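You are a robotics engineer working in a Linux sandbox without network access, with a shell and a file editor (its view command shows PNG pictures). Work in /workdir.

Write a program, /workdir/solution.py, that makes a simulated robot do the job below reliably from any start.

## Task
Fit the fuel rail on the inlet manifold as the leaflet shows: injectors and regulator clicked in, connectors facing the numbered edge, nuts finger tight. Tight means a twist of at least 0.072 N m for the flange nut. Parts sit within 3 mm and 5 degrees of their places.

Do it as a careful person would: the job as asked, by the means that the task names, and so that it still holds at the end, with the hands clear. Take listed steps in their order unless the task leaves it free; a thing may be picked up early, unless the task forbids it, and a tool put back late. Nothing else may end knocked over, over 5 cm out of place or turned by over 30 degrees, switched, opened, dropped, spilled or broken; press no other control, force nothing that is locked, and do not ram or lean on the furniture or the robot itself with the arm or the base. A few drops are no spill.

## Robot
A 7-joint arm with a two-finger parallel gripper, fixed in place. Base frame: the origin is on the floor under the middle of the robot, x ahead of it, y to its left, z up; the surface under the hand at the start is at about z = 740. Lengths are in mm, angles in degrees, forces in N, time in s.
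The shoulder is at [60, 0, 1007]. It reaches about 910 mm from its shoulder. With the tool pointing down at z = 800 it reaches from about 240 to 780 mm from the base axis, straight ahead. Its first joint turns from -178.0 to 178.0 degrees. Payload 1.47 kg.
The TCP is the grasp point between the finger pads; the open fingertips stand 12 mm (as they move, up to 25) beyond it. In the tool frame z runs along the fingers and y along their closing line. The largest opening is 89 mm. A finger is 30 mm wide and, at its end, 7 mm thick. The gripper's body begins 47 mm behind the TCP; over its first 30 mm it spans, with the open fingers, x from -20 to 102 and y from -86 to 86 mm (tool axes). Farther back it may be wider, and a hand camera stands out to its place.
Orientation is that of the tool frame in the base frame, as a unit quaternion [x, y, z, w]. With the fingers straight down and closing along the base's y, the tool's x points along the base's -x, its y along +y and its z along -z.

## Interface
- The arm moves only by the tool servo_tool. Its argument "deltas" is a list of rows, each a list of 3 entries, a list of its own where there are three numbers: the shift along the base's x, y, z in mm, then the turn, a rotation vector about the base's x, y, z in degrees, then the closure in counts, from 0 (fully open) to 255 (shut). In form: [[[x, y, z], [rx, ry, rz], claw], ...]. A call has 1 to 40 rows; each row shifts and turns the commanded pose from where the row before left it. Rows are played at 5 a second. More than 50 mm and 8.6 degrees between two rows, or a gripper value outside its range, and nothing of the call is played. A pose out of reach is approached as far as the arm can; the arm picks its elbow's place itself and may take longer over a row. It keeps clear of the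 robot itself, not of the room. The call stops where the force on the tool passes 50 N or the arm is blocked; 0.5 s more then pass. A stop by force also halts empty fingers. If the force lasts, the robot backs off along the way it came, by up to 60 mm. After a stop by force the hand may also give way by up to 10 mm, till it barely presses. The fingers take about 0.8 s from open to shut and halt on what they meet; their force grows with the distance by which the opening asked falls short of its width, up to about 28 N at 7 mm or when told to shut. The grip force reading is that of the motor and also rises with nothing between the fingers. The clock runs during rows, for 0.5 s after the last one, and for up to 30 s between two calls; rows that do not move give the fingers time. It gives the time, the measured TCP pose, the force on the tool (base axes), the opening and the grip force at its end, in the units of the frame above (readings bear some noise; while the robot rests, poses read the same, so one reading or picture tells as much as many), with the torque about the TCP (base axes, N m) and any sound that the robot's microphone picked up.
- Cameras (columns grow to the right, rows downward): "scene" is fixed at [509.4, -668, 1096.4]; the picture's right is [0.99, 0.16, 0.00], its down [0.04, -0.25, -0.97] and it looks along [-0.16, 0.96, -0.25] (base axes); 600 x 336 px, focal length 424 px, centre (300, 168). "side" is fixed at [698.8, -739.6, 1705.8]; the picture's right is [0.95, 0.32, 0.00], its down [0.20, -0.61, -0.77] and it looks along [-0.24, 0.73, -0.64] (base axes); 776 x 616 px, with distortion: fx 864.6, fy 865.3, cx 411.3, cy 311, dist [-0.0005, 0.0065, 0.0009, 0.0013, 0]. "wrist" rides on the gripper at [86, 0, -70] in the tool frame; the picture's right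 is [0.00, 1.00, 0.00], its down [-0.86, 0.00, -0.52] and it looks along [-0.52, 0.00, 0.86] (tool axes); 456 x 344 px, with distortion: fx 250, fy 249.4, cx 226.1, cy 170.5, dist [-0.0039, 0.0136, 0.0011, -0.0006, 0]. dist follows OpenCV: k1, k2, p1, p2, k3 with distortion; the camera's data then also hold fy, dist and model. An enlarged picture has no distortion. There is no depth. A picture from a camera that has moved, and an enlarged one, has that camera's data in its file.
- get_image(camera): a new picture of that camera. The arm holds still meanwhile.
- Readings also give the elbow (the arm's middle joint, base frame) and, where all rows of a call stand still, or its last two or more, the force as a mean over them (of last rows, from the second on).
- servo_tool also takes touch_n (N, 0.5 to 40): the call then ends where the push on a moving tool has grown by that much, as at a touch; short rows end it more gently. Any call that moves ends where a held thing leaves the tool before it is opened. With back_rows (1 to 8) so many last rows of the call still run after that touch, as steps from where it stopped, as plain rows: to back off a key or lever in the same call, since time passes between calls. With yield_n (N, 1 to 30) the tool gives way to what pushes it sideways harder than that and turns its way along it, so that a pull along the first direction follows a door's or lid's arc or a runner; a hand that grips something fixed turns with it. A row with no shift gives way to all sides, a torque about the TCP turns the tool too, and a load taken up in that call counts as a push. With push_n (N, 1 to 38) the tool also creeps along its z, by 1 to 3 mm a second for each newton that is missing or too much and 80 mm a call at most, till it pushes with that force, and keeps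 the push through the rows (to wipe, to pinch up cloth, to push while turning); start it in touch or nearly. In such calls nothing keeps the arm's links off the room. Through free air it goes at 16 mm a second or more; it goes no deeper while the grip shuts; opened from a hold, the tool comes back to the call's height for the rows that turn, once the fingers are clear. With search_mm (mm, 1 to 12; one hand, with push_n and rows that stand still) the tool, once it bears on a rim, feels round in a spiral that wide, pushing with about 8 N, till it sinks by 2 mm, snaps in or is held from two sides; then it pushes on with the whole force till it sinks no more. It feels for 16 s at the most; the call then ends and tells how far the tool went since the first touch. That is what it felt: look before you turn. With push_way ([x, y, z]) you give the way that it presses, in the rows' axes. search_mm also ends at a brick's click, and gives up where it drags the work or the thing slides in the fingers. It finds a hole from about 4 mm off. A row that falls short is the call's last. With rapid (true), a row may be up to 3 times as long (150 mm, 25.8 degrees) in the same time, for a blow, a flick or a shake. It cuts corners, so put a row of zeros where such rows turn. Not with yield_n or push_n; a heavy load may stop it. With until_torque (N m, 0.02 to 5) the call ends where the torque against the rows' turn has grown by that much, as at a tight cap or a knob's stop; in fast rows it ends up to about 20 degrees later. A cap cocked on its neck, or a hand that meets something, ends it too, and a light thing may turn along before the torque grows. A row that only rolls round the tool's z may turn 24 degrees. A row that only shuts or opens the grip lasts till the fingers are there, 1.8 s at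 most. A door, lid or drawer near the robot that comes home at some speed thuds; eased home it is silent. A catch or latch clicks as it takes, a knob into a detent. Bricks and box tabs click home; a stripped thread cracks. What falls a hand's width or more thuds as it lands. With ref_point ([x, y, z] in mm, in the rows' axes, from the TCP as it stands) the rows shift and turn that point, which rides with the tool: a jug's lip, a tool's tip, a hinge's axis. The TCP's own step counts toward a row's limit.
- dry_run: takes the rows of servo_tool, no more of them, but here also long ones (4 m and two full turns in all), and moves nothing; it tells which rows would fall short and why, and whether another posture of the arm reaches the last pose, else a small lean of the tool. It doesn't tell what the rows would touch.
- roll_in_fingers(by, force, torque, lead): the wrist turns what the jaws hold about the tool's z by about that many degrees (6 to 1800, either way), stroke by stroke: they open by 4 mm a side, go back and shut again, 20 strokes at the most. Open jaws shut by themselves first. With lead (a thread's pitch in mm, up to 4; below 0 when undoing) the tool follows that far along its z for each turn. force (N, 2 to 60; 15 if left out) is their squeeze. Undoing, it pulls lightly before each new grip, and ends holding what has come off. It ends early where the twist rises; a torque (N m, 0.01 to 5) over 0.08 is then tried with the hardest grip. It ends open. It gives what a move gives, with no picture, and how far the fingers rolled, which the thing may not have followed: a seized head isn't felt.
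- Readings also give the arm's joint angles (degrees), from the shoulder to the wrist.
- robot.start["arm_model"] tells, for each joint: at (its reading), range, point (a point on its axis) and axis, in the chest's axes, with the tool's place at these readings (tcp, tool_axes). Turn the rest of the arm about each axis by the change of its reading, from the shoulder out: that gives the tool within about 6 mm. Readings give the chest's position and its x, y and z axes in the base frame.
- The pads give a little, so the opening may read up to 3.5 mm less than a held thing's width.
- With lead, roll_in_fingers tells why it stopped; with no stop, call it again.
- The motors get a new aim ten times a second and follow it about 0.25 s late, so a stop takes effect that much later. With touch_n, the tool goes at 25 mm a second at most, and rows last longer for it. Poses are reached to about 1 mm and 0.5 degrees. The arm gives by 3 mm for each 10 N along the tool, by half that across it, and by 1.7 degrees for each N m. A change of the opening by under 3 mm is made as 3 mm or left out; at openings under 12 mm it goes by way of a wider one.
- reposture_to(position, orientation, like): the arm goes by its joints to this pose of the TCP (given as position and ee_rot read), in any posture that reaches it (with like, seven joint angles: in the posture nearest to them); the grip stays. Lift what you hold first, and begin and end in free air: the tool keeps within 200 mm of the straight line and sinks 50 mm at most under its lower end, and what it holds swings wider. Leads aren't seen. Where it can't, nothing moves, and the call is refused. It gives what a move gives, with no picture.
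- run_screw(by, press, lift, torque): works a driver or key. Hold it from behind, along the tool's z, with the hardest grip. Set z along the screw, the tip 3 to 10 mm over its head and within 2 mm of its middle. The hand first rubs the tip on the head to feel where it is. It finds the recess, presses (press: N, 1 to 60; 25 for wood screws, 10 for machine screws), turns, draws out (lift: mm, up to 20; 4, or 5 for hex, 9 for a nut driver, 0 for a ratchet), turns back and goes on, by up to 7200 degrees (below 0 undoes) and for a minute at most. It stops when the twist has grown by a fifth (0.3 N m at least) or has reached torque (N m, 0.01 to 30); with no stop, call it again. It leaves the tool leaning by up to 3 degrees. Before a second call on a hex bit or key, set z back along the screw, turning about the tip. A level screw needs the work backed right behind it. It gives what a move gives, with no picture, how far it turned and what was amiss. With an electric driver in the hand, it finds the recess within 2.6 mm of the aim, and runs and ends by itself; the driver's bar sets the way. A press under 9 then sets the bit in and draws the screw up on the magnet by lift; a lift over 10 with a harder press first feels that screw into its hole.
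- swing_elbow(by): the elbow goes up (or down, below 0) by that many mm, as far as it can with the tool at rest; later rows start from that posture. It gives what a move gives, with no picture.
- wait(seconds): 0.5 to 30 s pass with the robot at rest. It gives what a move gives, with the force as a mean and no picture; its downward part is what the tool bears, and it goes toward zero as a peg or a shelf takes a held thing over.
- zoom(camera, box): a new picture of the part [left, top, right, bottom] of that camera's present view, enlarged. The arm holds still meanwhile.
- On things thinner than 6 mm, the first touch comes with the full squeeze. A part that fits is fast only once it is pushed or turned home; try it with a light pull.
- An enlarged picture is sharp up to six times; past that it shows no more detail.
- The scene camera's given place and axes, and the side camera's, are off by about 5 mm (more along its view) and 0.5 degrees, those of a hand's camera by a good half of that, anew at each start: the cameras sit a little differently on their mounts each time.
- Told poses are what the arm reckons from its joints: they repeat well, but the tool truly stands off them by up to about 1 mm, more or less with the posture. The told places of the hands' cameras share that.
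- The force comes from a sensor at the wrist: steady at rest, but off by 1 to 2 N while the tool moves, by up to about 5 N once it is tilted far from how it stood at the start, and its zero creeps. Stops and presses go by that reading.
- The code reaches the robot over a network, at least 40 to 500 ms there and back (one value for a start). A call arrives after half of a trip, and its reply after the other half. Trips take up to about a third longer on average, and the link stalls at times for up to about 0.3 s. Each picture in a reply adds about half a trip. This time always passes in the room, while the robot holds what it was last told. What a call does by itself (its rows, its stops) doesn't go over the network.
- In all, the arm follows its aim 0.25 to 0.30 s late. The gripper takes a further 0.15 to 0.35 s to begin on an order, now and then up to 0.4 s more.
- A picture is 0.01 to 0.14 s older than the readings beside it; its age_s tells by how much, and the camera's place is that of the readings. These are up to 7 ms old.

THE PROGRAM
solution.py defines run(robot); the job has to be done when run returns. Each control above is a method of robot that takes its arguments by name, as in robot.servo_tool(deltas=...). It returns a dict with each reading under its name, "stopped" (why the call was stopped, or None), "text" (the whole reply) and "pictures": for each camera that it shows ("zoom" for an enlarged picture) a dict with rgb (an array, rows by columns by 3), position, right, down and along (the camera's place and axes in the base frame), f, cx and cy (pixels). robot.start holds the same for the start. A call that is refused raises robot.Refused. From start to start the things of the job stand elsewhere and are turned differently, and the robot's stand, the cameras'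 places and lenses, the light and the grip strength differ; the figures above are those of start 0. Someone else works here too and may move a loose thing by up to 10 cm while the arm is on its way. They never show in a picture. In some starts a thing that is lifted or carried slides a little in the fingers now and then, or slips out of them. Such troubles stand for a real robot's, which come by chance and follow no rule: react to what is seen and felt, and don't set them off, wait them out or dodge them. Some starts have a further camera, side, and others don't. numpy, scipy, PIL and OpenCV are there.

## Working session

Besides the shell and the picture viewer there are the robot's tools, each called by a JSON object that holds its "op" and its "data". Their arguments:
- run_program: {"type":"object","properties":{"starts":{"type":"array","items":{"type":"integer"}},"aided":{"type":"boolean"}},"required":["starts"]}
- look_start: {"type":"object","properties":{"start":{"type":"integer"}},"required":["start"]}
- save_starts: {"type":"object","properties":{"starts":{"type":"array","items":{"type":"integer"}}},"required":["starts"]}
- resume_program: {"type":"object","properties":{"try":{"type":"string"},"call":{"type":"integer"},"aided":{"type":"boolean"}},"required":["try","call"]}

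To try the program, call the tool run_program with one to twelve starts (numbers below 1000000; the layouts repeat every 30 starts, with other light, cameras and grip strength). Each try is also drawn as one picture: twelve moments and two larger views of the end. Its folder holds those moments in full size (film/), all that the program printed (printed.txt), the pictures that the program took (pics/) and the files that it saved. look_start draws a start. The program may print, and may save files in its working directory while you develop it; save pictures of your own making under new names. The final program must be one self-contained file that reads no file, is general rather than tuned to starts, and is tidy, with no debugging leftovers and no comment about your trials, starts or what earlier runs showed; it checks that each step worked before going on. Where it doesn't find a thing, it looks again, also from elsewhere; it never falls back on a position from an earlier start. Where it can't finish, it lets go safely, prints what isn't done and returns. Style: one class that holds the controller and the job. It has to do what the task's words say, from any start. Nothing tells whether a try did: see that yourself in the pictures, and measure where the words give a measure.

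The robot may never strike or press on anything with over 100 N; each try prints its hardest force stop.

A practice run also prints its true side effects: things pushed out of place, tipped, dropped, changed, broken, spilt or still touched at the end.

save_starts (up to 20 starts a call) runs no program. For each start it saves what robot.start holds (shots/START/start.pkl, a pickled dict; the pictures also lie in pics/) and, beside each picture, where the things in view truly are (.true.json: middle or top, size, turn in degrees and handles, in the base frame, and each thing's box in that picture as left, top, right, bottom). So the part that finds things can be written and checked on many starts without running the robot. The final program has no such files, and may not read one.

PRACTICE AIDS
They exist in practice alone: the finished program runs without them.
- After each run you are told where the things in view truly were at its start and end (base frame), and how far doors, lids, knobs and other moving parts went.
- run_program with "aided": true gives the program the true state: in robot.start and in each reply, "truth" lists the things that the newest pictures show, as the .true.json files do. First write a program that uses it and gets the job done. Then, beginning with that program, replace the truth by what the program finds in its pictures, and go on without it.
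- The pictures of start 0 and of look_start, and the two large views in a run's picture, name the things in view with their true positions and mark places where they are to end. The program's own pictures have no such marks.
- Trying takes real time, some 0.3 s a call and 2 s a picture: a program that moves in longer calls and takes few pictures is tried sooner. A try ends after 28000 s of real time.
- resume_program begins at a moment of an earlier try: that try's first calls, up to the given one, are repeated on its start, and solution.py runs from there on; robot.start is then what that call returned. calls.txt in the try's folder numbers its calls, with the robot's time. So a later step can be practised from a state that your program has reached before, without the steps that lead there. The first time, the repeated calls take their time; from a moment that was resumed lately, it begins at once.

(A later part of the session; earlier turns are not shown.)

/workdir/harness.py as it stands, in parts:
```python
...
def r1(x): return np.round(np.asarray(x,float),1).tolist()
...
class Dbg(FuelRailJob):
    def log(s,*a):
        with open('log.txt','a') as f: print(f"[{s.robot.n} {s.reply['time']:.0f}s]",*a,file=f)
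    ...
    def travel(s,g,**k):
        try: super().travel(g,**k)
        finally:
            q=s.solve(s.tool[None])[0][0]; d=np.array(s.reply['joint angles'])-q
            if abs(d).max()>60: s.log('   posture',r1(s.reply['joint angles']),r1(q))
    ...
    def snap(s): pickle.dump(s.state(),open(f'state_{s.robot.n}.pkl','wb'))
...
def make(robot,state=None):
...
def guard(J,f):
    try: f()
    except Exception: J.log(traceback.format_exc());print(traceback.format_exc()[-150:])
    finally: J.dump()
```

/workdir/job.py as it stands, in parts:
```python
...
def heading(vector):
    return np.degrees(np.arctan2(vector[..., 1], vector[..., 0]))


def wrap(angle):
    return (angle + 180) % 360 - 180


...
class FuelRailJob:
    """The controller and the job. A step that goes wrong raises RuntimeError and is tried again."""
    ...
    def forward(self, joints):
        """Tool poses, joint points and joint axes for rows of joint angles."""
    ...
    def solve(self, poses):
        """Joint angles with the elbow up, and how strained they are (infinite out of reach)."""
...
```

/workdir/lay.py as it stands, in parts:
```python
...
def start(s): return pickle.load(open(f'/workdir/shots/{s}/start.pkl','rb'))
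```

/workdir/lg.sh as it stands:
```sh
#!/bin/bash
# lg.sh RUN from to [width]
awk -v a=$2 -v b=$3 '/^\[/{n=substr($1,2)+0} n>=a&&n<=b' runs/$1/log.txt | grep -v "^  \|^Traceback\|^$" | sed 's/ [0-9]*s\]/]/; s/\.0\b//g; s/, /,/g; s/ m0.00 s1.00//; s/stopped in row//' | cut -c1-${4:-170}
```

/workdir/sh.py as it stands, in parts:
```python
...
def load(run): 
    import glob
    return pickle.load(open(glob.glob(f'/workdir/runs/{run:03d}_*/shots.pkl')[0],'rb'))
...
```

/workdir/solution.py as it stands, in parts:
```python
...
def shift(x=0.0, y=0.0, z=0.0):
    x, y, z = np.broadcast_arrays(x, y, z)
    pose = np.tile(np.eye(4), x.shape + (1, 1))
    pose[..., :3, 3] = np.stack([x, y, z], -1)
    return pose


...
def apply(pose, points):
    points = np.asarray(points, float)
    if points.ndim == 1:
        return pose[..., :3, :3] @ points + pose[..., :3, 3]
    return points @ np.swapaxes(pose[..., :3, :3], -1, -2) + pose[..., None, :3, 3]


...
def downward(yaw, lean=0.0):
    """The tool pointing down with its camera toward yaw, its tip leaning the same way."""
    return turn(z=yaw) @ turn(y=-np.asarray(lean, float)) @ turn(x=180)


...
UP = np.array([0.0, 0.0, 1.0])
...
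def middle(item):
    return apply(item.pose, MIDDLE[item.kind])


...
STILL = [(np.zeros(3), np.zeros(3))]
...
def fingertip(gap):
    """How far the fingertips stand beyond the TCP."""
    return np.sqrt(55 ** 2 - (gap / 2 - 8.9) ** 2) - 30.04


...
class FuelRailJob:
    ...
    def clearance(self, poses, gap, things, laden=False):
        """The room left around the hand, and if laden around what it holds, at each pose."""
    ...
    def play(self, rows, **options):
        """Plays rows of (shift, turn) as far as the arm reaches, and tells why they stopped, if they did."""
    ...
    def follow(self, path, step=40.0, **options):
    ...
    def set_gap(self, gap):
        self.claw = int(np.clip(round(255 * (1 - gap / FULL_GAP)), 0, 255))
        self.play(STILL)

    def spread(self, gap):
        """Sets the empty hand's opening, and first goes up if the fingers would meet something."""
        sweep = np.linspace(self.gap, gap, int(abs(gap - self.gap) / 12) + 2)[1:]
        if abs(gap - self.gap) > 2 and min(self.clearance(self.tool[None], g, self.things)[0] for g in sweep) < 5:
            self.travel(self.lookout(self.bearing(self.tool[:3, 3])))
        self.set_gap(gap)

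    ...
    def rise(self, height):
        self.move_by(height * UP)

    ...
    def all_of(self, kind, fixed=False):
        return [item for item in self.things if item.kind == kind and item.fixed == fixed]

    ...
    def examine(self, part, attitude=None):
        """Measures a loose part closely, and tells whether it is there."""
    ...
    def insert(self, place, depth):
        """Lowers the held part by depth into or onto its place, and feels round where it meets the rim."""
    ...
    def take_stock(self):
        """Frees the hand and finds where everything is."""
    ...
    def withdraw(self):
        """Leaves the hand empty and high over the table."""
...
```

```bash
cd /workdir && ls runs | grep -E "03[4-7]"; for r in 034 035 036 037; do echo == $r; grep -nE "take|Trying|!|examine nut|examine True nut" runs/${r}_*/log.txt | tail -22 | cut -c1-230; done
```

```text
034_start108
034_start109
034_start111
034_start49
035_start109
036_start109
037_start109
== 034
runs/034_start49/log.txt:98:[466 1230s] Trying again: no nut can be taken.
runs/034_start49/log.txt:103:[502 1302s] examine True nut@[606.4, 404.9, 745.0] ax[0.0, 0.0, 1.0] yaw0.0 m0.00 s1.00 T[-0.4, 1.1, 0.0] y-69 t0
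runs/034_start49/log.txt:107:[521 1338s] Trying again: no nut can be taken.
runs/034_start49/log.txt:112:[556 1402s] examine True nut@[606.3, 405.2, 745.0] ax[0.0, 0.0, 1.0] yaw0.0 m0.00 s1.00 T[-0.3, 0.8, 0.0] y-69 t0
runs/034_start49/log.txt:117:[576 1450s] Trying again: no nut can be taken.
runs/034_start49/log.txt:122:[610 1520s] examine True nut@[606.2, 405.0, 745.0] ax[0.0, 0.0, 1.0] yaw0.0 m0.00 s1.00 T[-0.2, 1.0, 0.0] y-69 t0
runs/034_start49/log.txt:128:[636 1572s] Trying again: no nut can be taken.
runs/034_start49/log.txt:133:[671 1633s] examine True nut@[606.4, 405.0, 745.0] ax[0.0, 0.0, 1.0] yaw0.0 m0.00 s1.00 T[-0.4, 1.0, 0.0] y-69 t0
runs/034_start49/log.txt:140:[701 1691s] Trying again: no nut can be taken.
runs/034_start49/log.txt:153:[772 1830s] Trying again: no nut can be taken.
runs/034_start49/log.txt:158:[805 1900s] examine True nut@[606.4, 404.8, 745.0] ax[0.0, 0.0, 1.0] yaw0.0 m0.00 s1.00 T[-0.4, 1.2, 0.0] y-69 t0
runs/034_start49/log.txt:166:[844 2008s] Trying again: no nut can be taken.
runs/034_start49/log.txt:172:[887 2098s] examine True nut@[606.6, 405.1, 745.0] ax[0.0, 0.0, 1.0] yaw0.0 m0.00 s1.00 T[-0.6, 0.9, 0.0] y-69 t0
runs/034_start49/log.txt:179:[918 2175s] Trying again: no nut can be taken.
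runs/034_start49/log.txt:184:[953 2242s] examine True nut@[606.4, 404.7, 745.0] ax[0.0, 0.0, 1.0] yaw0.0 m0.00 s1.00 T[-0.4, 1.3, 0.0] y-69 t0
runs/034_start49/log.txt:192:[991 2328s] Trying again: no nut can be taken.
runs/034_start49/log.txt:197:[1024 2396s] examine True nut@[606.3, 405.0, 745.0] ax[0.0, 0.0, 1.0] yaw0.0 m0.00 s1.00 T[-0.3, 1.0, 0.0] y-69 t0
runs/034_start49/log.txt:205:[1061 2475s] Trying again: no nut can be taken.
runs/034_start49/log.txt:210:[1094 2540s] examine True nut@[606.4, 405.1, 745.0] ax[0.0, 0.0, 1.0] yaw0.0 m0.00 s1.00 T[-0.4, 0.9, 0.0] y-69 t0
runs/034_start49/log.txt:218:[1134 2644s] Trying again: no nut can be taken.
runs/034_start49/log.txt:223:[1169 2718s] examine True nut@[606.3, 405.0, 745.0] ax[0.0, 0.0, 1.0] yaw0.0 m0.00 s1.00 T[-0.3, 1.0, 0.0] y-69 t0
runs/034_start49/log.txt:224:[1170 2723s] Trying again: no place to look from.
== 035
28:[439 1011s] examine True nut@[607.0, 405.3, 745.0] ax[0.0, 0.0, 1.0] yaw0.0 m0.00 s1.00 T[-1.0, 0.7, 0.0] y-69 t0
30:[440 1014s] Trying again: no clear way for the hand.
35:[473 1067s] examine True nut@[606.9, 405.0, 745.0] ax[0.0, 0.0, 1.0] yaw0.0 m0.00 s1.00 T[-0.9, 1.0, 0.0] y-69 t0
37:[474 1069s] Trying again: no clear way for the hand.
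42:[511 1136s] examine True nut@[606.7, 405.1, 745.0] ax[0.0, 0.0, 1.0] yaw0.0 m0.00 s1.00 T[-0.7, 0.9, 0.0] y-69 t0
44:[512 1138s] Trying again: no clear way for the hand.
49:[546 1190s] examine True nut@[606.8, 405.1, 745.0] ax[0.0, 0.0, 1.0] yaw0.0 m0.00 s1.00 T[-0.8, 0.9, 0.0] y-69 t0
51:[547 1192s] Trying again: no clear way for the hand.
56:[585 1257s] examine True nut@[606.4, 404.9, 745.0] ax[0.0, 0.0, 1.0] yaw0.0 m0.00 s1.00 T[-0.4, 1.1, 0.0] y-69 t0
58:[591 1271s] Trying again: the fingers met something beside the part.
63:[625 1330s] examine True nut@[606.8, 404.9, 745.0] ax[0.0, 0.0, 1.0] yaw0.0 m0.00 s1.00 T[-0.8, 1.1, 0.0] y-69 t0
65:[626 1333s] Trying again: no clear way for the hand.
70:[659 1388s] examine True nut@[606.9, 404.9, 745.0] ax[0.0, 0.0, 1.0] yaw0.0 m0.00 s1.00 T[-0.9, 1.1, 0.0] y-69 t0
72:[660 1391s] Trying again: no clear way for the hand.
77:[694 1446s] examine True nut@[607.0, 405.0, 745.0] ax[0.0, 0.0, 1.0] yaw0.0 m0.00 s1.00 T[-1.0, 1.0, 0.0] y-69 t0
79:[695 1449s] Trying again: no clear way for the hand.
84:[728 1510s] examine True nut@[606.8, 404.7, 745.0] ax[0.0, 0.0, 1.0] yaw0.0 m0.00 s1.00 T[-0.8, 1.3, 0.0] y-69 t0
86:[729 1512s] Trying again: no clear way for the hand.
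92:[769 1580s] examine True nut@[606.8, 404.9, 745.0] ax[0.0, 0.0, 1.0] yaw0.0 m0.00 s1.00 T[-0.8, 1.1, 0.0] y-69 t0
94:[770 1582s] Trying again: no clear way for the hand.
99:[808 1650s] examine True nut@[606.2, 405.1, 745.0] ax[0.0, 0.0, 1.0] yaw0.0 m0.00 s1.00 T[-0.2, 0.9, 0.0] y-69 t0
101:[814 1665s] Trying again: the fingers met something beside the part.
== 036
== 037
2:[319 660s] examine True nut@[606.8, 404.9, 745.0] ax[0.0, 0.0, 1.0] yaw0.0 m0.00 s1.00 T[-0.8, 1.1, 0.0] y-69 t0
3:[325 681s] take nut gap 14.9 w 13.8 cost 41.2 z [-0.07, -0.07, -0.99] err [0.4, -0.2, 1.1]
7:[340 714s] take rail gap 22.7 w 22 cost 5.1 z [0.0, -0.0, -1.0] err [-0.0, 0.2, -0.7]
12:[370 770s] examine True nut@[659.0, 213.0, 745.0] ax[0.0, 0.0, 1.0] yaw0.0 m0.00 s1.00 T[-1.0, 1.0, 0.0] y-103 t0
14:[375 779s] take nut gap 14.9 w 13.8 cost 6.7 z [0.0, 0.0, -1.0] err [0.3, 0.4, 0.4]
16:[392 988s]    ! the twist at the wrist rose to the torque asked for None [] [394.3, 458.7, 884.3] F [0.2, 0.1, 0.1] gap 21.3
17:[394 991s]    ! stopped in row 3: the torque grew by the amount asked; the c None [] [394.3, 458.8, 884.4] F [-0.5, 0.4, 0.9] gap 12.7
23:[413 1016s] examine True nut@[560.3, 18.1, 745.0] ax[0.0, 0.0, 1.0] yaw0.0 m0.00 s1.00 T[-0.3, 0.9, 0.0] y-38 t0
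25:[419 1026s] take nut gap 12.7 w 13.8 cost 8.8 z [0.0, 0.0, -1.0] err [0.1, -0.4, 0.1]
27:[436 1208s]    ! the twist at the wrist rose to the torque asked for None [] [529.5, 323.6, 884.3] F [0.0, 0.0, 0.9] gap 23.2
28:[438 1211s]    ! stopped in row 3: the torque grew by the amount asked; the c None [] [529.5, 323.6, 884.3] F [-0.5, 0.4, 0.5] gap 12.7
35:[457 1250s] take regulator gap 41.3 w 42 cost 5.2 z [0.25, -0.28, -0.93] err [-0.7, 0.2, 0.1]
39:[472 1281s] take regulator gap 40.8 w 42 cost 10.3 z [0.36, 0.68, -0.64] err [0.1, 0.0, -0.9]
41:[487 1315s] take regulator gap 40.8 w 42 cost 0.6 z [-0.0, 0.0, -1.0] err [-0.5, -0.1, -0.4]
42:[489 1320s]    !  snap [] [557.3, 249.6, 903.1] F [-3.1, -0.6, 21.5] gap 40.8grep: runs/036_*/log.txt: No such file or directory
```

```bash
cd /workdir && cat > dev_probe.py <<'EOF'
import sys; sys.path.insert(0,'/workdir')
from harness import *
def run(robot):
    J=make(robot)
    def go():
        J.take_stock(); J.snap()
        M=J.manifold.pose
        def pose(x,y,z,gap,lean,yaw=0): return M@shift(x,y,z)@downward(-90+yaw,lean)@shift(z=-fingertip(gap))
        P=[(x,60,0,0) for x in (48,56,64,72,80,96,120,145)]+[(145,z,0,0) for z in (70,78,86,95)]+[(96,z,0,0) for z in (40,30,20,10,4)]
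        P+=[(x,4,21,l) for l in (0,6) for x in (80,86,91,96,101,106)]+[(x,4,28,6) for x in (91,96)]
        first=True
        for x,z,gap,lean in P:
            if abs(J.gap-gap)>2: J.set_gap(gap)
            a=pose(x,190,z,gap,lean)
            if first: J.travel(shift(z=50)@a); first=False
            J.follow([a],step=5,touch_n=6)
            J.play(STILL*3); F0=np.array(J.reply['contact_force']);M0=np.array(J.reply['moment'])
            st=J.follow([pose(x,135,z,gap,lean)],step=1.2,touch_n=3)
            J.play(STILL*3)
            tip=apply(inv(M)@J.tool,(0,0,fingertip(gap)))
            F=(np.array(J.reply['contact_force'])-F0)@M[:3,:3];T=(np.array(J.reply['moment'])-M0)@M[:3,:3]
            J.log('probe',x,z,gap,lean,'tip',r1(tip),'F',r1(F),'M',np.round(T,3).tolist(),'room',r1(J.clearance(J.tool[None],gap,[J.manifold])),bool(st))
            J.follow([a],step=5)
        J.rise(60); J.withdraw()
    guard(J,go)
EOF
cp dev_probe.py solution.py
```

```text
(no output)
```

{"op": "run_program", "data": {"starts": [12], "aided": true}}

```text
start 12: the program ran to its end; ended at 515 s after 207 calls; force stops 0; side effects: none; picture: runs/048_start12/film.png
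truly, at the start (base frame, mm): fuel rail middle [352.0, -33.0, 762.0], turned -89.0 degrees; rail spacer middle [286.0, -239.0, 750.0], turned 129.0 degrees; rail spacer middle [419.0, -111.0, 750.0], turned 43.0 degrees; fuel injector middle [380.0, 8.0, 750.0], turned -6.0 degrees; fuel injector middle [259.0, 108.0, 750.0], turned 118.0 degrees; fuel injector middle [366.0, 370.0, 750.0], turned -21.0 degrees; fuel injector middle [500.0, 411.0, 750.0], turned -7.0 degrees; pressure regulator middle [442.0, -335.0, 761.0], turned -124.0 degrees; flange nut middle [313.0, -348.0, 745.0], turned 156.0 degrees; flange nut middle [577.0, -419.0, 745.0], turned -69.0 degrees; regulator block middle [526.0, -333.0, 751.0], turned -66.0 degrees
truly, at the end (base frame, mm): fuel rail middle [352.0, -33.0, 762.0], turned -89.0 degrees; rail spacer middle [286.0, -239.0, 750.0], turned 129.0 degrees; rail spacer middle [419.0, -111.0, 750.0], turned 43.0 degrees; fuel injector middle [380.0, 8.0, 750.0], turned -6.0 degrees; fuel injector middle [259.0, 108.0, 750.0], turned 118.0 degrees; fuel injector middle [366.0, 370.0, 750.0], turned -21.0 degrees; fuel injector middle [500.0, 411.0, 750.0], turned -7.0 degrees; pressure regulator middle [442.0, -335.0, 761.0], turned -124.0 degrees; flange nut middle [313.0, -348.0, 745.0], turned 156.0 degrees; flange nut middle [577.0, -419.0, 745.0], turned -69.0 degrees; fuel rail leaflet middle [781.0, -52.0, 873.0], turned -81.0 degrees; regulator block middle [526.0, -333.0, 751.0], turned -66.0 degrees
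real 233 calls 207 pics 16 cpu 16
```

```bash
cd /workdir && cp job_v9.py solution.py; ./lg.sh 048_start12 0 999 200
```

```text
[5] find_manifold manifold@[520.9,-47.9,806.7] ax[-0,0,1] yaw-89.8 m0.54 s0.79
[19] calibrate ([2.6,-1.4,-3],[-0.12,-0.1,0.3],[470.8,-49.6,740],-90)
[37] survey inj1 reg2 rai3 reg0 inj1 inj1 inj2 inj6 spa3 nut0 nut3 spa2(20) spa56(27) spa170(29)
[43] probe 48 60 0 0 tip [48.5,154.2,59.8] F [0.1,0.4,-0.3] M [-0.01,0,0] room [1.7] True
[48] probe 56 60 0 0 tip [55.5,153.8,60] F [0.5,0.5,0.3] M [0,0.05,-0] room [1.3] True
[53] probe 64 60 0 0 tip [64.3,151.6,60.4] F [0.3,0.3,0.2] M [0.03,0.03,-0] room [-0.9] True
[58] probe 72 60 0 0 tip [72.7,144.3,60.5] F [2.5,-0.1,-0.1] M [0.05,-0.04,0.04] room [-3.1] True
[64] probe 80 60 0 0 tip [80.5,141.5,60.6] F [0.1,-0.2,0.1] M [0.03,0.03,-0] room [-1.1] True
[70] probe 96 60 0 0 tip [96.5,141.3,59.7] F [0.3,0.1,0.2] M [0.02,0.04,-0] room [-1.2] True
[75] probe 120 60 0 0 tip [119.9,142.8,60.9] F [-2.2,1.2,-0.2] M [0.01,0.03,-0.01] room [-2.7] True
[80] probe 145 60 0 0 tip [144.5,154.1,60.5] F [0,0.2,0.1] M [0.02,-0.01,-0] room [1.6] True
[85] probe 145 70 0 0 tip [144.8,154.1,70.2] F [-0.4,0.4,-0.2] M [0.04,-0.03,-0] room [1.5] True
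[90] probe 145 78 0 0 tip [144.9,152.2,78.7] F [0.3,1.7,1.1] M [-0.01,-0.01,0] room [-0.3] True
[95] probe 145 86 0 0 tip [144.9,146.7,86.4] F [0,0.2,-0] M [-0.01,-0.02,0] room [1.1] True
[101] probe 145 95 0 0 tip [144.9,141.1,95.2] F [0.1,0.1,0.1] M [0.01,0.04,-0] room [-1.4] True
[107] probe 96 40 0 0 tip [95.2,141.3,40.2] F [0.2,0.1,-0.4] M [-0.02,0.03,0] room [-4.2] True
[113] probe 96 30 0 0 tip [95.5,141.4,29.9] F [-0.3,-0.1,-0.5] M [0.01,-0.04,-0.01] room [-9.4] True
[118] probe 96 20 0 0 tip [95.8,154.3,20.4] F [0.1,0.7,-0.4] M [-0.04,0.02,0.01] room [1.5] True
[123] probe 96 10 0 0 tip [96.5,161.8,11] F [0.4,-0,-0.2] M [-0.01,0.06,-0.01] room [2.6] True
[128] probe 96 4 0 0 tip [95.9,165.4,4.1] F [0.2,0.3,-0] M [-0.04,0.04,-0.01] room [2.8] True
[134] probe 80 4 21 0 tip [80.7,166.5,4.9] F [-0.4,-0.3,-0.3] M [0.05,-0.06,-0] room [3.9] True
[139] probe 86 4 21 0 tip [86.1,166.2,4.8] F [-0.2,-0.4,-0.1] M [0.06,-0.03,-0] room [3.7] True
[144] probe 91 4 21 0 tip [90.8,166.5,3.7] F [0.2,0.3,-0.7] M [0.01,-0,-0.02] room [3.9] True
[149] probe 96 4 21 0 tip [95.8,165.2,4.1] F [0.1,0.3,-0.2] M [-0.04,0.02,0] room [2.9] True
[154] probe 101 4 21 0 tip [100.5,165.9,4.6] F [0.1,0.6,-0.1] M [-0.08,0.01,0.01] room [3.3] True
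[159] probe 106 4 21 0 tip [106.1,166.3,4] F [0.2,0.2,-0.2] M [-0.02,0.03,0.02] room [3.7] True
[164] probe 80 4 21 6 tip [80,157.7,4.7] F [0.1,-0.3,-0.5] M [0.04,0.02,-0] room [4.2] True
[169] probe 86 4 21 6 tip [86.1,157.9,3.8] F [0.2,0.5,0.2] M [-0.07,0.02,0] room [4.2] True
[174] probe 91 4 21 6 tip [90.7,157.7,4.2] F [-0.2,0.3,0.1] M [-0.03,-0.02,0.01] room [4.2] True
[179] probe 96 4 21 6 tip [96,156.7,4.1] F [0.3,0.2,0.3] M [-0.02,0.05,0] room [3.5] True
[184] probe 101 4 21 6 tip [100.8,157.2,4.1] F [0.1,0.2,0.3] M [-0.02,0.01,0] room [3.5] True
[189] probe 106 4 21 6 tip [106,157.9,4.3] F [0.1,0.5,0.1] M [-0.05,0.03,0] room [4.1] True
[195] probe 91 4 28 6 tip [90.9,158,4.3] F [0.1,0.2,-0] M [-0.02,0.03,0.01] room [4.3] True
[200] probe 96 4 28 6 tip [96.2,156.8,3.4] F [0.2,-0.2,0.1] M [0.03,0.02,-0] room [3.3] True
```

```bash
cd /workdir && ls runs/047_start169/*.pkl | tr '\n' ' '; cat > t_nut.py <<'EOF'
import pickle,sys
from job import *
J=FuelRailJob.__new__(FuelRailJob); J.__dict__.update(pickle.load(open('runs/047_start169/state_378.pkl','rb')))
M=J.manifold.pose
print(J.arm['range'])
for t in J.things: print(t.kind,t.fixed,np.round((inv(M)@t.pose)[:3,3],1),round(wrap(heading(t.pose[:3,0])-heading(M[:3,0]))))
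print(apply(inv(M),(606,406,745)))
for lean in (0,6,8,9,10,11,12,14):
    y=166-1.33*lean
    P=np.array([M@shift(91,y,z)@downward(-90,lean)@shift(z=-fingertip(21)) for z in (4,25,46)])
    q,s=J.solve(P); T=J.forward(q)[0]
    print(lean,np.round(q[0]),np.round(q[:,3]),np.round(s,1),np.round(norm((T-P)[:,:3,3],axis=1),1))
EOF
python3 t_nut.py
```

```text
runs/047_start169/state_1017.pkl runs/047_start169/state_1092.pkl runs/047_start169/state_1167.pkl runs/047_start169/state_1202.pkl runs/047_start169/state_126.pkl runs/047_start169/state_182.pkl runs/047_start169/state_253.pkl runs/047_start169/state_323.pkl runs/047_start169/state_33.pkl runs/047_start169/state_351.pkl runs/047_start169/state_378.pkl runs/047_start169/state_411.pkl runs/047_start169/state_461.pkl runs/047_start169/state_505.pkl runs/047_start169/state_554.pkl runs/047_start169/state_605.pkl runs/047_start169/state_662.pkl runs/047_start169/state_726.pkl runs/047_start169/state_78.pkl runs/047_start169/state_795.pkl runs/047_start169/state_869.pkl runs/047_start169/state_944.pkl runs/047_start169/views.pkl [[-175.  175.]
 [-116.  118.]
 [-175.  175.]
 [  -3.  181.]
 [-175.  175.]
 [ -95.  178.]
 [-175.  175.]]
manifold True [-0.  0. -0.] 0
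injector True [-1.436e+02  1.000e-01  3.240e+01] 1
leaflet True [-69.3 188.6   0. ] 0
injector block False [-3.328e+02 -1.360e+01 -1.000e-01] 111
regulator block False [ 3.180e+02  1.396e+02 -1.000e-01] 65
rail False [ 5.060e+01 -1.157e+02 -1.000e-01] -170
regulator False [222.5 170.6  22.4] -176
nut False [ 8.890e+01  1.443e+02 -1.000e-01] 45
nut False [ 2.63e+02  4.69e+01 -1.00e-01] 45
spacer False [-5.920e+01 -2.334e+02 -1.000e-01] 45
spacer False [-2.122e+02  8.890e+01 -1.000e-01] 45
spacer False [ 6.027e+02 -2.327e+02 -1.000e-01] 45
injector True [-47.7   0.3  32.4] 0
injector True [48.3  0.3 32.4] 0
injector True [144.2   0.4  32.4] 0
spacer True [-96.5  32.2  94. ] 45
spacer True [96.5 32.2 94. ] 45
[ 91.2815691  145.21032839   4.85836069]
0 [ 37.  62.   0.  54.  -0.  64. 172.] [54. 54. 53.] [13.9 13.9 13.9] [0. 0. 0.]
6 [ 37.  72.  -0.  34.  -1.  79. 172.] [34. 33. 28.] [14.2 14.7 15.9] [0. 0. 0.]
8 [ 37.  76.  -0.  27.  -1.  85. 172.] [27. 28. 30.] [inf inf inf] [3.1 4.3 6.3]
9 [ 37.  75.  -0.  30.  -1.  84. 172.] [30. 28. 27.] [inf inf inf] [7.6 8.2 9.6]
10 [ 37.  74.  -0.  32.  -1.  84. 172.] [32. 31. 29.] [inf inf inf] [11.8 12.4 13.2]
11 [ 37.  76.  -1.  28.  -1.  87. 172.] [28. 27. 25.] [inf inf inf] [13.9 14.4 15.1]
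12 [ 38.  77.  -1.  25.  -1.  89. 172.] [25. 25. 25.] [inf inf inf] [15.8 16.5 17.8]
14 [ 38.  77.  -1.  25.  -1.  91. 172.] [25. 25. 25.] [inf inf inf] [21.4 22.1 23.4]
```

```bash
cd /workdir && cat > dev_drag.py <<'EOF'
import sys; sys.path.insert(0,'/workdir')
from harness import *
def run(robot):
    J=make(robot,'047_start169/state_378.pkl')
    def go():
        M=J.manifold.pose
        def nut():
            T=J.robot.truth; T=T['things'] if isinstance(T,dict) else T
            t=min((t for t in T if t['name']=='flange nut'),key=lambda t:norm(np.array(t['centre'])-[606,406,745]))
            return r1(apply(inv(M),t['centre'])),t['yaw'],t['tilt']
        def pose(x,y,z,gap,lean,yaw=0): return M@shift(x,y,z)@downward(-90+yaw,lean)@shift(z=-fingertip(gap))
        def say(w): J.log(w,r1(apply(inv(M)@J.tool,(0,0,fingertip(J.gap)))),r1(np.array(J.reply['contact_force'])@M[:3,:3]),J.reply['stopped'],[k for k in J.reply if 'reach' in k])
        part=min(J.all_of('nut'),key=lambda t:norm(middle(t)-[606,406,745]))
        J.examine(part); c=apply(inv(M),middle(part)); J.log(nut())
        J.spread(0); lean=4; y=c[1]+13
        J.travel(pose(c[0],y,55,0,lean))
        J.follow([pose(c[0],y,20,0,lean)],step=8,touch_n=4); say('above')
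        J.follow([pose(c[0],y,4,0,lean)],step=1,touch_n=2); say('touch')
        d=M[:3,1]
        J.play([(d,0*UP)]*14+STILL,push_n=3,push_way=[0,0,-1]); say('dragged')
        J.follow([pose(c[0],y+10,55,0,2)],step=5,touch_n=10); say('up')
        J.examine(part); J.log(nut())
    guard(J,go)
EOF
cp dev_drag.py solution.py
```

```text
(no output)
```

{"op": "resume_program", "data": {"try": "runs/047_start169", "call": 378, "aided": true}}

```text
start 169: the program ran to its end; ended at 937 s after 17 calls; force stops 0; side effects: none; picture: runs/049_start169/film.png
truly, at the start (base frame, mm): fuel rail middle [396.0, 230.0, 762.0], turned 145.0 degrees; rail spacer middle [625.0, 23.0, 750.0], turned 154.0 degrees; rail spacer middle [628.0, 148.0, 750.0], turned -146.0 degrees; fuel injector middle [77.0, 523.0, 750.0], turned -90.0 degrees; fuel injector middle [91.0, 665.0, 750.0], turned 118.0 degrees; fuel injector middle [109.0, 430.0, 750.0], turned -65.0 degrees; fuel injector middle [228.0, 503.0, 750.0], turned 65.0 degrees; pressure regulator middle [739.0, 311.0, 761.0], turned -44.0 degrees; flange nut middle [658.0, 214.0, 745.0], turned -103.0 degrees; flange nut middle [606.0, 406.0, 745.0], turned -69.0 degrees
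truly, at the end (base frame, mm): fuel rail middle [396.0, 230.0, 762.0], turned 145.0 degrees; rail spacer middle [530.0, 323.0, 843.0], turned -174.0 degrees; rail spacer middle [394.0, 459.0, 843.0], turned -113.0 degrees; fuel injector middle [468.0, 329.0, 806.0], turned -45.0 degrees; fuel injector middle [400.0, 397.0, 806.0], turned -45.0 degrees; fuel injector middle [332.0, 465.0, 806.0], turned -44.0 degrees; fuel injector middle [535.0, 261.0, 806.0], turned -46.0 degrees; pressure regulator middle [739.0, 311.0, 761.0], turned -44.0 degrees; flange nut middle [658.0, 214.0, 745.0], turned -103.0 degrees; flange nut middle [612.0, 412.0, 745.0], turned -69.0 degrees; regulator block middle [762.0, 241.0, 751.0], turned -70.0 degrees; fuel rail leaflet middle [589.0, 621.0, 873.0], turned -44.0 degrees
real 24 calls 395 pics 4 cpu 2
```

```bash
cd /workdir && cp job_v9.py solution.py; ./lg.sh 049_start169 0 999 260
```

```text
[384] examine True nut@[605.9,405.1,745] ax[0,0,1] yaw0 T[0.1,0.9,0] y-69 t0
[384] ([91.3,145.2,4.9],-69,0)
[387] above [91.8,157.3,19.8] [-0.1,0.2,0.2] None []
[388] touch [91.8,158,9.9] [0.2,2.1,0.3]  13: the force on the tool changed by as much as was asked; the commanded pose now lies on the row's line,as far along as the tool got []
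[389] dragged [91,170.5,9.8] [0.2,-0.9,2.6] None []
[390] up [92.1,168.5,53.5] [-0.1,0.3,0.2] None []
[395] examine True nut@[611.5,411.2,745] ax[0,0,1] yaw0 T[0.5,0.8,0] y-69 t0
[395] ([91.3,153.7,4.9],-69,0)
```

```bash
cd /workdir && cat > dev_peek.py <<'EOF'
import sys; sys.path.insert(0,'/workdir')
from harness import *
def run(robot):
    M=pickle.load(open('/workdir/runs/047_start169/state_378.pkl','rb'))['manifold'].pose
    def say(r):
        T=shift(*r['position']);T[:3,:3]=Rotation.from_quat(r['ee_rot']).as_matrix();L=inv(M)@T
        print(r1(L[:3,3]),np.round(L[:3,0],2),np.round(L[:3,2],2),r['contact_force'],r['finger_gap'],r['joint angles'],r['stopped'],{k:v for k,v in r.items() if 'reach' in k})
    say(robot.start)
EOF
cp dev_peek.py solution.py
```

```text
(no output)
```

{"op": "resume_program", "data": {"try": "runs/046_start169", "call": 496, "aided": true}}

```text
start 169: the program ran to its end; ended at 1143 s after 0 calls; force stops 2, the hardest at 116 N; side effects: none; picture: runs/050_start169/film.png
truly, at the start (base frame, mm): fuel rail middle [396.0, 230.0, 762.0], turned 145.0 degrees; rail spacer middle [625.0, 23.0, 750.0], turned 154.0 degrees; rail spacer middle [628.0, 148.0, 750.0], turned -146.0 degrees; fuel injector middle [77.0, 523.0, 750.0], turned -90.0 degrees; fuel injector middle [91.0, 665.0, 750.0], turned 118.0 degrees; fuel injector middle [109.0, 430.0, 750.0], turned -65.0 degrees; fuel injector middle [228.0, 503.0, 750.0], turned 65.0 degrees; pressure regulator middle [739.0, 311.0, 761.0], turned -44.0 degrees; flange nut middle [658.0, 214.0, 745.0], turned -103.0 degrees; flange nut middle [606.0, 406.0, 745.0], turned -69.0 degrees
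truly, at the end (base frame, mm): fuel rail middle [396.0, 230.0, 762.0], turned 145.0 degrees; rail spacer middle [530.0, 324.0, 843.0], turned -173.0 degrees; rail spacer middle [394.0, 459.0, 843.0], turned -111.0 degrees; fuel injector middle [400.0, 397.0, 806.0], turned -45.0 degrees; fuel injector middle [468.0, 329.0, 806.0], turned -45.0 degrees; fuel injector middle [332.0, 465.0, 806.0], turned -44.0 degrees; fuel injector middle [535.0, 261.0, 806.0], turned -44.0 degrees; pressure regulator middle [739.0, 311.0, 761.0], turned -44.0 degrees; flange nut middle [658.0, 214.0, 745.0], turned -103.0 degrees; flange nut middle [607.0, 406.0, 745.0], turned -69.0 degrees; fuel rail leaflet middle [589.0, 621.0, 873.0], turned -44.0 degrees; regulator block middle [762.0, 241.0, 751.0], turned -70.0 degrees
[88.2, 146.0, 36.7] [ 0.01 -0.98  0.18] [-0.05 -0.18 -0.98] [85.1, 63.3, -26.9] 27.9 [38.1, 77.5, -8.0, 22.8, 8.7, 90.4, 169.7] None {}
```

```bash
cd /workdir && cp job_v9.py solution.py; sed -n '488,520p' runs/046_start169/calls.txt
```

```text
488 1114.3 s zoom
489 1120.5 s servo_tool
490 1128.3 s servo_tool
491 1130.8 s servo_tool
492 1133.8 s servo_tool
493 1137.7 s servo_tool
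494 1139.6 s servo_tool
495 1140.9 s servo_tool
496 1142.4 s servo_tool
497 1148.2 s servo_tool
498 1150.3 s servo_tool
499 1152.4 s servo_tool
500 1158.2 s servo_tool
501 1159.1 s servo_tool
502 1161.2 s servo_tool
503 1167.0 s servo_tool
504 1168.1 s servo_tool
505 1169.9 s servo_tool
506 1176.1 s servo_tool
507 1177.7 s servo_tool
508 1180.0 s servo_tool
509 1181.5 s servo_tool
510 1187.7 s servo_tool
511 1189.3 s servo_tool
512 1191.8 s servo_tool
513 1193.4 s servo_tool
514 1194.9 s servo_tool
515 1199.5 s servo_tool
516 1204.1 s servo_tool
517 1211.0 s servo_tool
518 1214.2 s servo_tool
519 1217.9 s servo_tool
520 1222.1 s servo_tool
```

```bash
cd /workdir && cat > dev_peek.py <<'EOF'
import sys; sys.path.insert(0,'/workdir')
from harness import *
def run(robot):
    M=pickle.load(open('/workdir/runs/047_start169/state_378.pkl','rb'))['manifold'].pose
    def say(r):
        T=shift(*r['position']);T[:3,:3]=Rotation.from_quat(r['ee_rot']).as_matrix();L=inv(M)@T
        print(r['time'],r1(L[:3,3]),np.round(L[:3,2],3),r['contact_force'],r['moment'],r['finger_gap'],r['joint angles'],r['stopped'],{k:v for k,v in r.items() if 'reach' in k})
    say(robot.start)
    z=[0,0,0]
    say(robot.servo_tool(deltas=[[z,z,255]]))
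EOF
cp dev_peek.py solution.py
```

```text
(no output)
```

{"op": "resume_program", "data": {"try": "runs/046_start169", "call": 492, "aided": true}}

```text
start 169: the program ran to its end; ended at 1138 s after 1 calls; force stops 1, the hardest at 116 N; side effects: none; picture: runs/051_start169/film.png
truly, at the start (base frame, mm): fuel rail middle [396.0, 230.0, 762.0], turned 145.0 degrees; rail spacer middle [625.0, 23.0, 750.0], turned 154.0 degrees; rail spacer middle [628.0, 148.0, 750.0], turned -146.0 degrees; fuel injector middle [77.0, 523.0, 750.0], turned -90.0 degrees; fuel injector middle [91.0, 665.0, 750.0], turned 118.0 degrees; fuel injector middle [109.0, 430.0, 750.0], turned -65.0 degrees; fuel injector middle [228.0, 503.0, 750.0], turned 65.0 degrees; pressure regulator middle [739.0, 311.0, 761.0], turned -44.0 degrees; flange nut middle [658.0, 214.0, 745.0], turned -103.0 degrees; flange nut middle [606.0, 406.0, 745.0], turned -69.0 degrees
truly, at the end (base frame, mm): fuel rail middle [396.0, 230.0, 762.0], turned 145.0 degrees; rail spacer middle [530.0, 324.0, 843.0], turned -173.0 degrees; rail spacer middle [394.0, 459.0, 843.0], turned -111.0 degrees; fuel injector middle [400.0, 397.0, 806.0], turned -45.0 degrees; fuel injector middle [468.0, 329.0, 806.0], turned -45.0 degrees; fuel injector middle [332.0, 465.0, 806.0], turned -44.0 degrees; fuel injector middle [535.0, 261.0, 806.0], turned -44.0 degrees; pressure regulator middle [739.0, 311.0, 761.0], turned -44.0 degrees; flange nut middle [658.0, 214.0, 745.0], turned -103.0 degrees; flange nut middle [607.0, 406.0, 745.0], turned -69.0 degrees; fuel rail leaflet middle [589.0, 621.0, 873.0], turned -44.0 degrees; regulator block middle [762.0,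 241.0, 751.0], turned -70.0 degrees
1133.8 [92.9, 158.9, 29.3] [-0.008 -0.116 -0.993] [13.5, 9.0, -3.8] [-0.38, 0.65, -0.49] 27.6 [40.1, 74.4, -11.6, 30.8, 10.6, 82.1, 170.0] stopped in row 9: the force on the tool changed by as much as was asked; the commanded pose now lies on the row's line, as far along as the tool got {}
1137.7 [92.5, 155.7, 29.7] [-0.018 -0.147 -0.989] [89.3, 62.8, -45.8] [-2.03, 4.46, 0.02] 25.2 [38.7, 78.8, -10.4, 21.6, 9.8, 88.2, 172.2] stopped in row 1: the force on the tool passed its limit at 116 N (the readings are from after the stop); the commanded pose is now the measured one {}
```

```bash
cd /workdir && cp job_v9.py solution.py
```

```text
(no output)
```

```bash
cd /workdir && cat runs/046_start166/printed.txt; cat runs/046_start166/pics/$(ls runs/046_start166/pics | grep json | tail -1); echo; awk 'NR>=385 && NR<=560{d=$2-p; printf "%s:%.1f%s ", $1,d,($4=="servo_tool"?"":substr($4,1,2))} {p=$2}' runs/046_start166/calls.txt
```

```text
Trying again: the nut slipped.
Trying again: the arm fell short.
All parts are fitted.
{"position": [486.1, -365.8, 1019.2], "right": [-0.5048, -0.8632, -0.0016], "down": [-0.7493, 0.4371, 0.4975], "along": [-0.4288, 0.2524, -0.8675], "f": 463.7, "cx": 346.9, "cy": 291.6, "age_s": 0.111}
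385:0.2zo 386:2.3 387:1.1sw 388:0.2zo 389:2.2 390:2.4 391:1.7 392:2.5 393:1.5 394:1.6 395:6.5 396:2.7 397:1.5 398:1.7 399:2.4 400:1.7 401:0.2zo 402:1.8 403:0.2zo 404:2.7 405:1.6 406:1.7 407:2.5 408:62.7ro 409:38.6ro 410:1.3 411:3.7 412:1.3 413:1.5 414:1.8 415:3.1 416:1.2 417:3.1re 418:1.5 419:0.9 420:1.6 421:0.9 422:4.3 423:2.2re 424:0.1zo 425:3.5 426:0.2zo 427:2.7 428:1.4re 429:0.2zo 430:2.1 431:1.4re 432:0.2zo 433:3.5 434:1.8re 435:0.1zo 436:2.7 437:0.2zo 438:3.2 439:0.2zo 440:3.1 441:0.2zo 442:8.5 443:3.1 444:0.2zo 445:1.9 446:0.2zo 447:2.8 448:1.6 449:1.7 450:2.5 451:59.0ro 452:1.5 453:1.1 454:1.6 455:1.5 456:1.5 457:2.1 458:0.2zo 459:1.9 460:0.2zo 461:1.0 462:2.3 463:0.2zo 464:1.7 465:0.1zo 466:1.6 467:0.2zo 468:10.0 469:2.9 470:0.2zo 471:1.9 472:0.2zo 473:6.3 474:8.2 475:1.7 476:2.5 477:1.5 478:1.5 479:5.4 480:5.0 481:1.4 482:1.7 483:6.7 484:2.9 485:1.2sw 486:0.2zo 487:2.3 488:0.2zo 489:2.2 490:2.4 491:1.7 492:2.5 493:1.3 494:1.5 495:4.8 496:2.4 497:3.6 498:1.7 499:1.7 500:1.8 501:1.6 502:0.2zo 503:1.7 504:0.2zo 505:2.8 506:2.3 507:1.8 508:2.5 509:62.7ro 510:59.6ro 511:43.8ro 512:1.5 513:1.3 514:1.3 515:1.5 516:1.7 517:2.1 518:0.2zo 519:1.7 520:0.2zo 521:1.5 522:0.2zo 523:3.0 524:2.2 525:0.2zo 526:1.9 527:0.2zo 528:3.8 529:2.2 530:1.0sw 531:1.7 532:2.5 533:2.0 534:1.5 535:3.0 536:4.6 537:1.5 538:1.8 539:1.9 540:3.4 541:1.2sw 542:0.1zo 543:1.9 544:0.2zo 545:3.2 546:7.7 547:1.0sw 548:1.7 549:2.5 550:2.0 551:1.6 552:8.8 553:1.7 554:2.6 555:3.5 556:2.4 557:1.7 558:1.5 559:3.0 560:0.2zo 
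```

View /workdir/runs/046_start166/film.png

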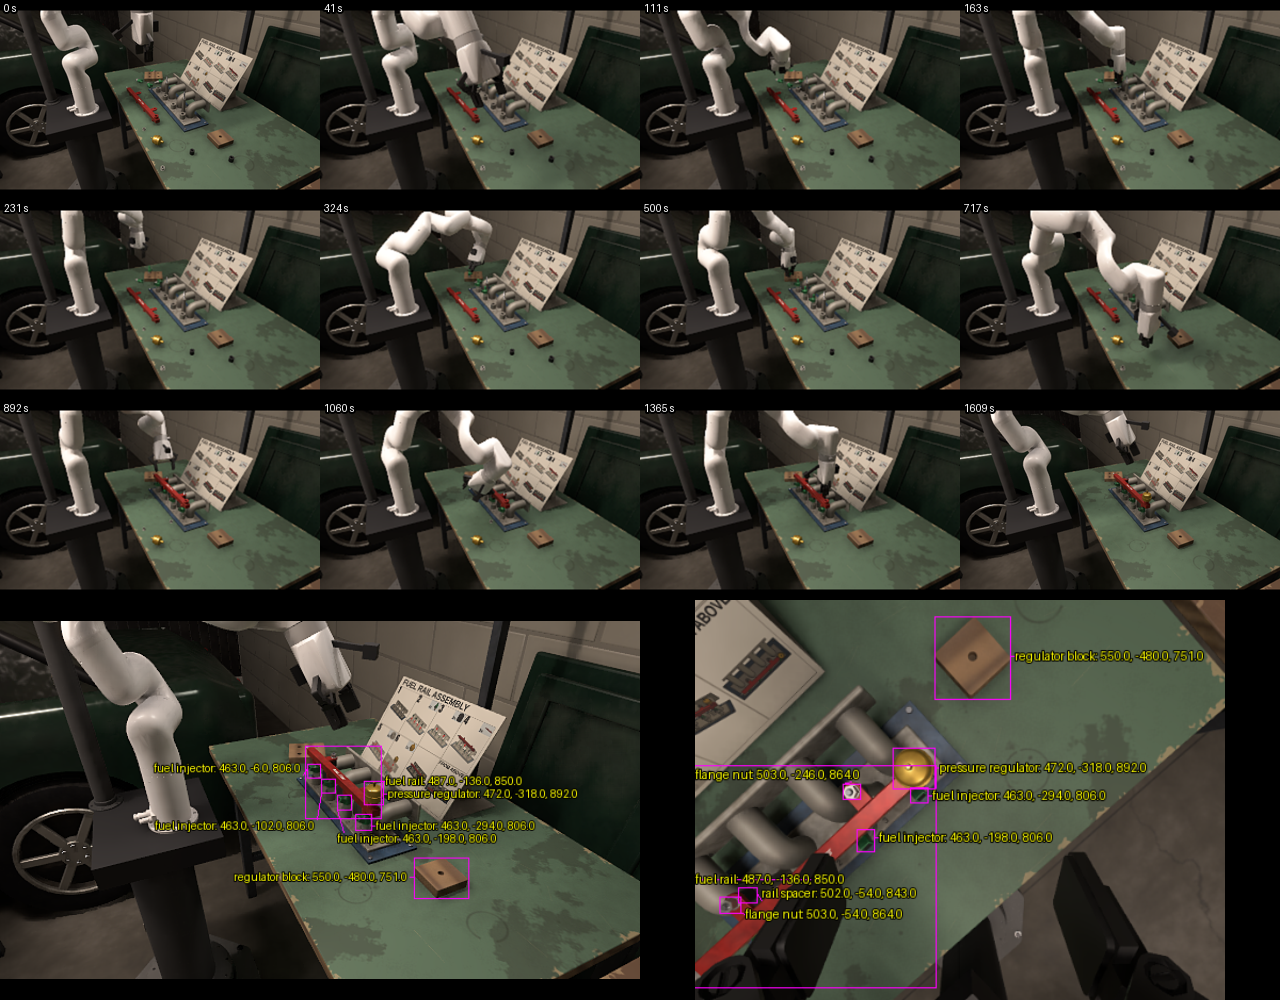

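```bash
cd /workdir && cat > dev_peek.py <<'EOF'
import sys; sys.path.insert(0,'/workdir')
from harness import *
def run(robot):
    print({k:v for k,v in robot.start.items() if k not in ('pictures','truth','arm_model','text','chest axes','chest position')})
EOF
cp dev_peek.py solution.py
```

```text
(no output)
```

{"op": "resume_program", "data": {"try": "runs/046_start166", "call": 409, "aided": true}}

```text
start 166: the program ran to its end; ended at 1043 s after 0 calls; force stops 0; side effects: rail is still touched; picture: runs/052_start166/film.png
truly, at the start (base frame, mm): fuel rail middle [350.0, -71.0, 762.0], turned -85.0 degrees; rail spacer middle [516.0, -590.0, 750.0], turned 119.0 degrees; rail spacer middle [400.0, -496.0, 750.0], turned -76.0 degrees; fuel injector middle [538.0, 134.0, 750.0], turned 88.0 degrees; fuel injector middle [561.0, 298.0, 750.0], turned -160.0 degrees; fuel injector middle [429.0, 200.0, 750.0], turned 23.0 degrees; fuel injector middle [465.0, 114.0, 750.0], turned -11.0 degrees; pressure regulator middle [297.0, -386.0, 761.0], turned 128.0 degrees; flange nut middle [279.0, -279.0, 745.0], turned 49.0 degrees; flange nut middle [262.0, -516.0, 745.0], turned 153.0 degrees
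truly, at the end (base frame, mm): fuel rail middle [486.0, -136.0, 850.0], turned -90.0 degrees; rail spacer middle [503.0, -246.0, 843.0], turned -122.0 degrees; rail spacer middle [503.0, -54.0, 843.0], turned -20.0 degrees; fuel injector middle [463.0, -294.0, 806.0], turned -89.0 degrees; fuel injector middle [463.0, -102.0, 806.0], turned -89.0 degrees; fuel injector middle [463.0, -198.0, 806.0], turned -89.0 degrees; fuel injector middle [463.0, -6.0, 806.0], turned -87.0 degrees; pressure regulator middle [297.0, -386.0, 761.0], turned 128.0 degrees; flange nut middle [503.0, -54.0, 867.0], turned 172.0 degrees; flange nut middle [418.0, -279.0, 745.0], turned 158.0 degrees; fuel rail leaflet middle [781.0, -96.0, 873.0], turned -89.0 degrees; injector block middle [535.0, 219.0, 751.0], turned -111.0 degrees; regulator block middle [550.0, -480.0, 751.0], turned -90.0 degrees
{'stopped': 'the twist at the wrist rose to the torque asked for', 'time': 1042.7, 'position': [503.7, -53.7, 884.9], 'ee_rot': [0.043, 0.999, 0.002, 0.005], 'contact_force': [0.3, -0.4, -0.7], 'mean force': [0.36, -0.4, -0.47], 'moment': [0.02, 0.07, 0.01], 'finger_gap': 20.8, 'gripper_force': 0.3, 'joint angles': [51.3, 2.7, -58.6, 129.9, 3.3, 48.1, 175.4], 'elbow': [120.8, 4.0, 1298.1], 'fingers rolled': 204.0, 'strokes': 5}
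```

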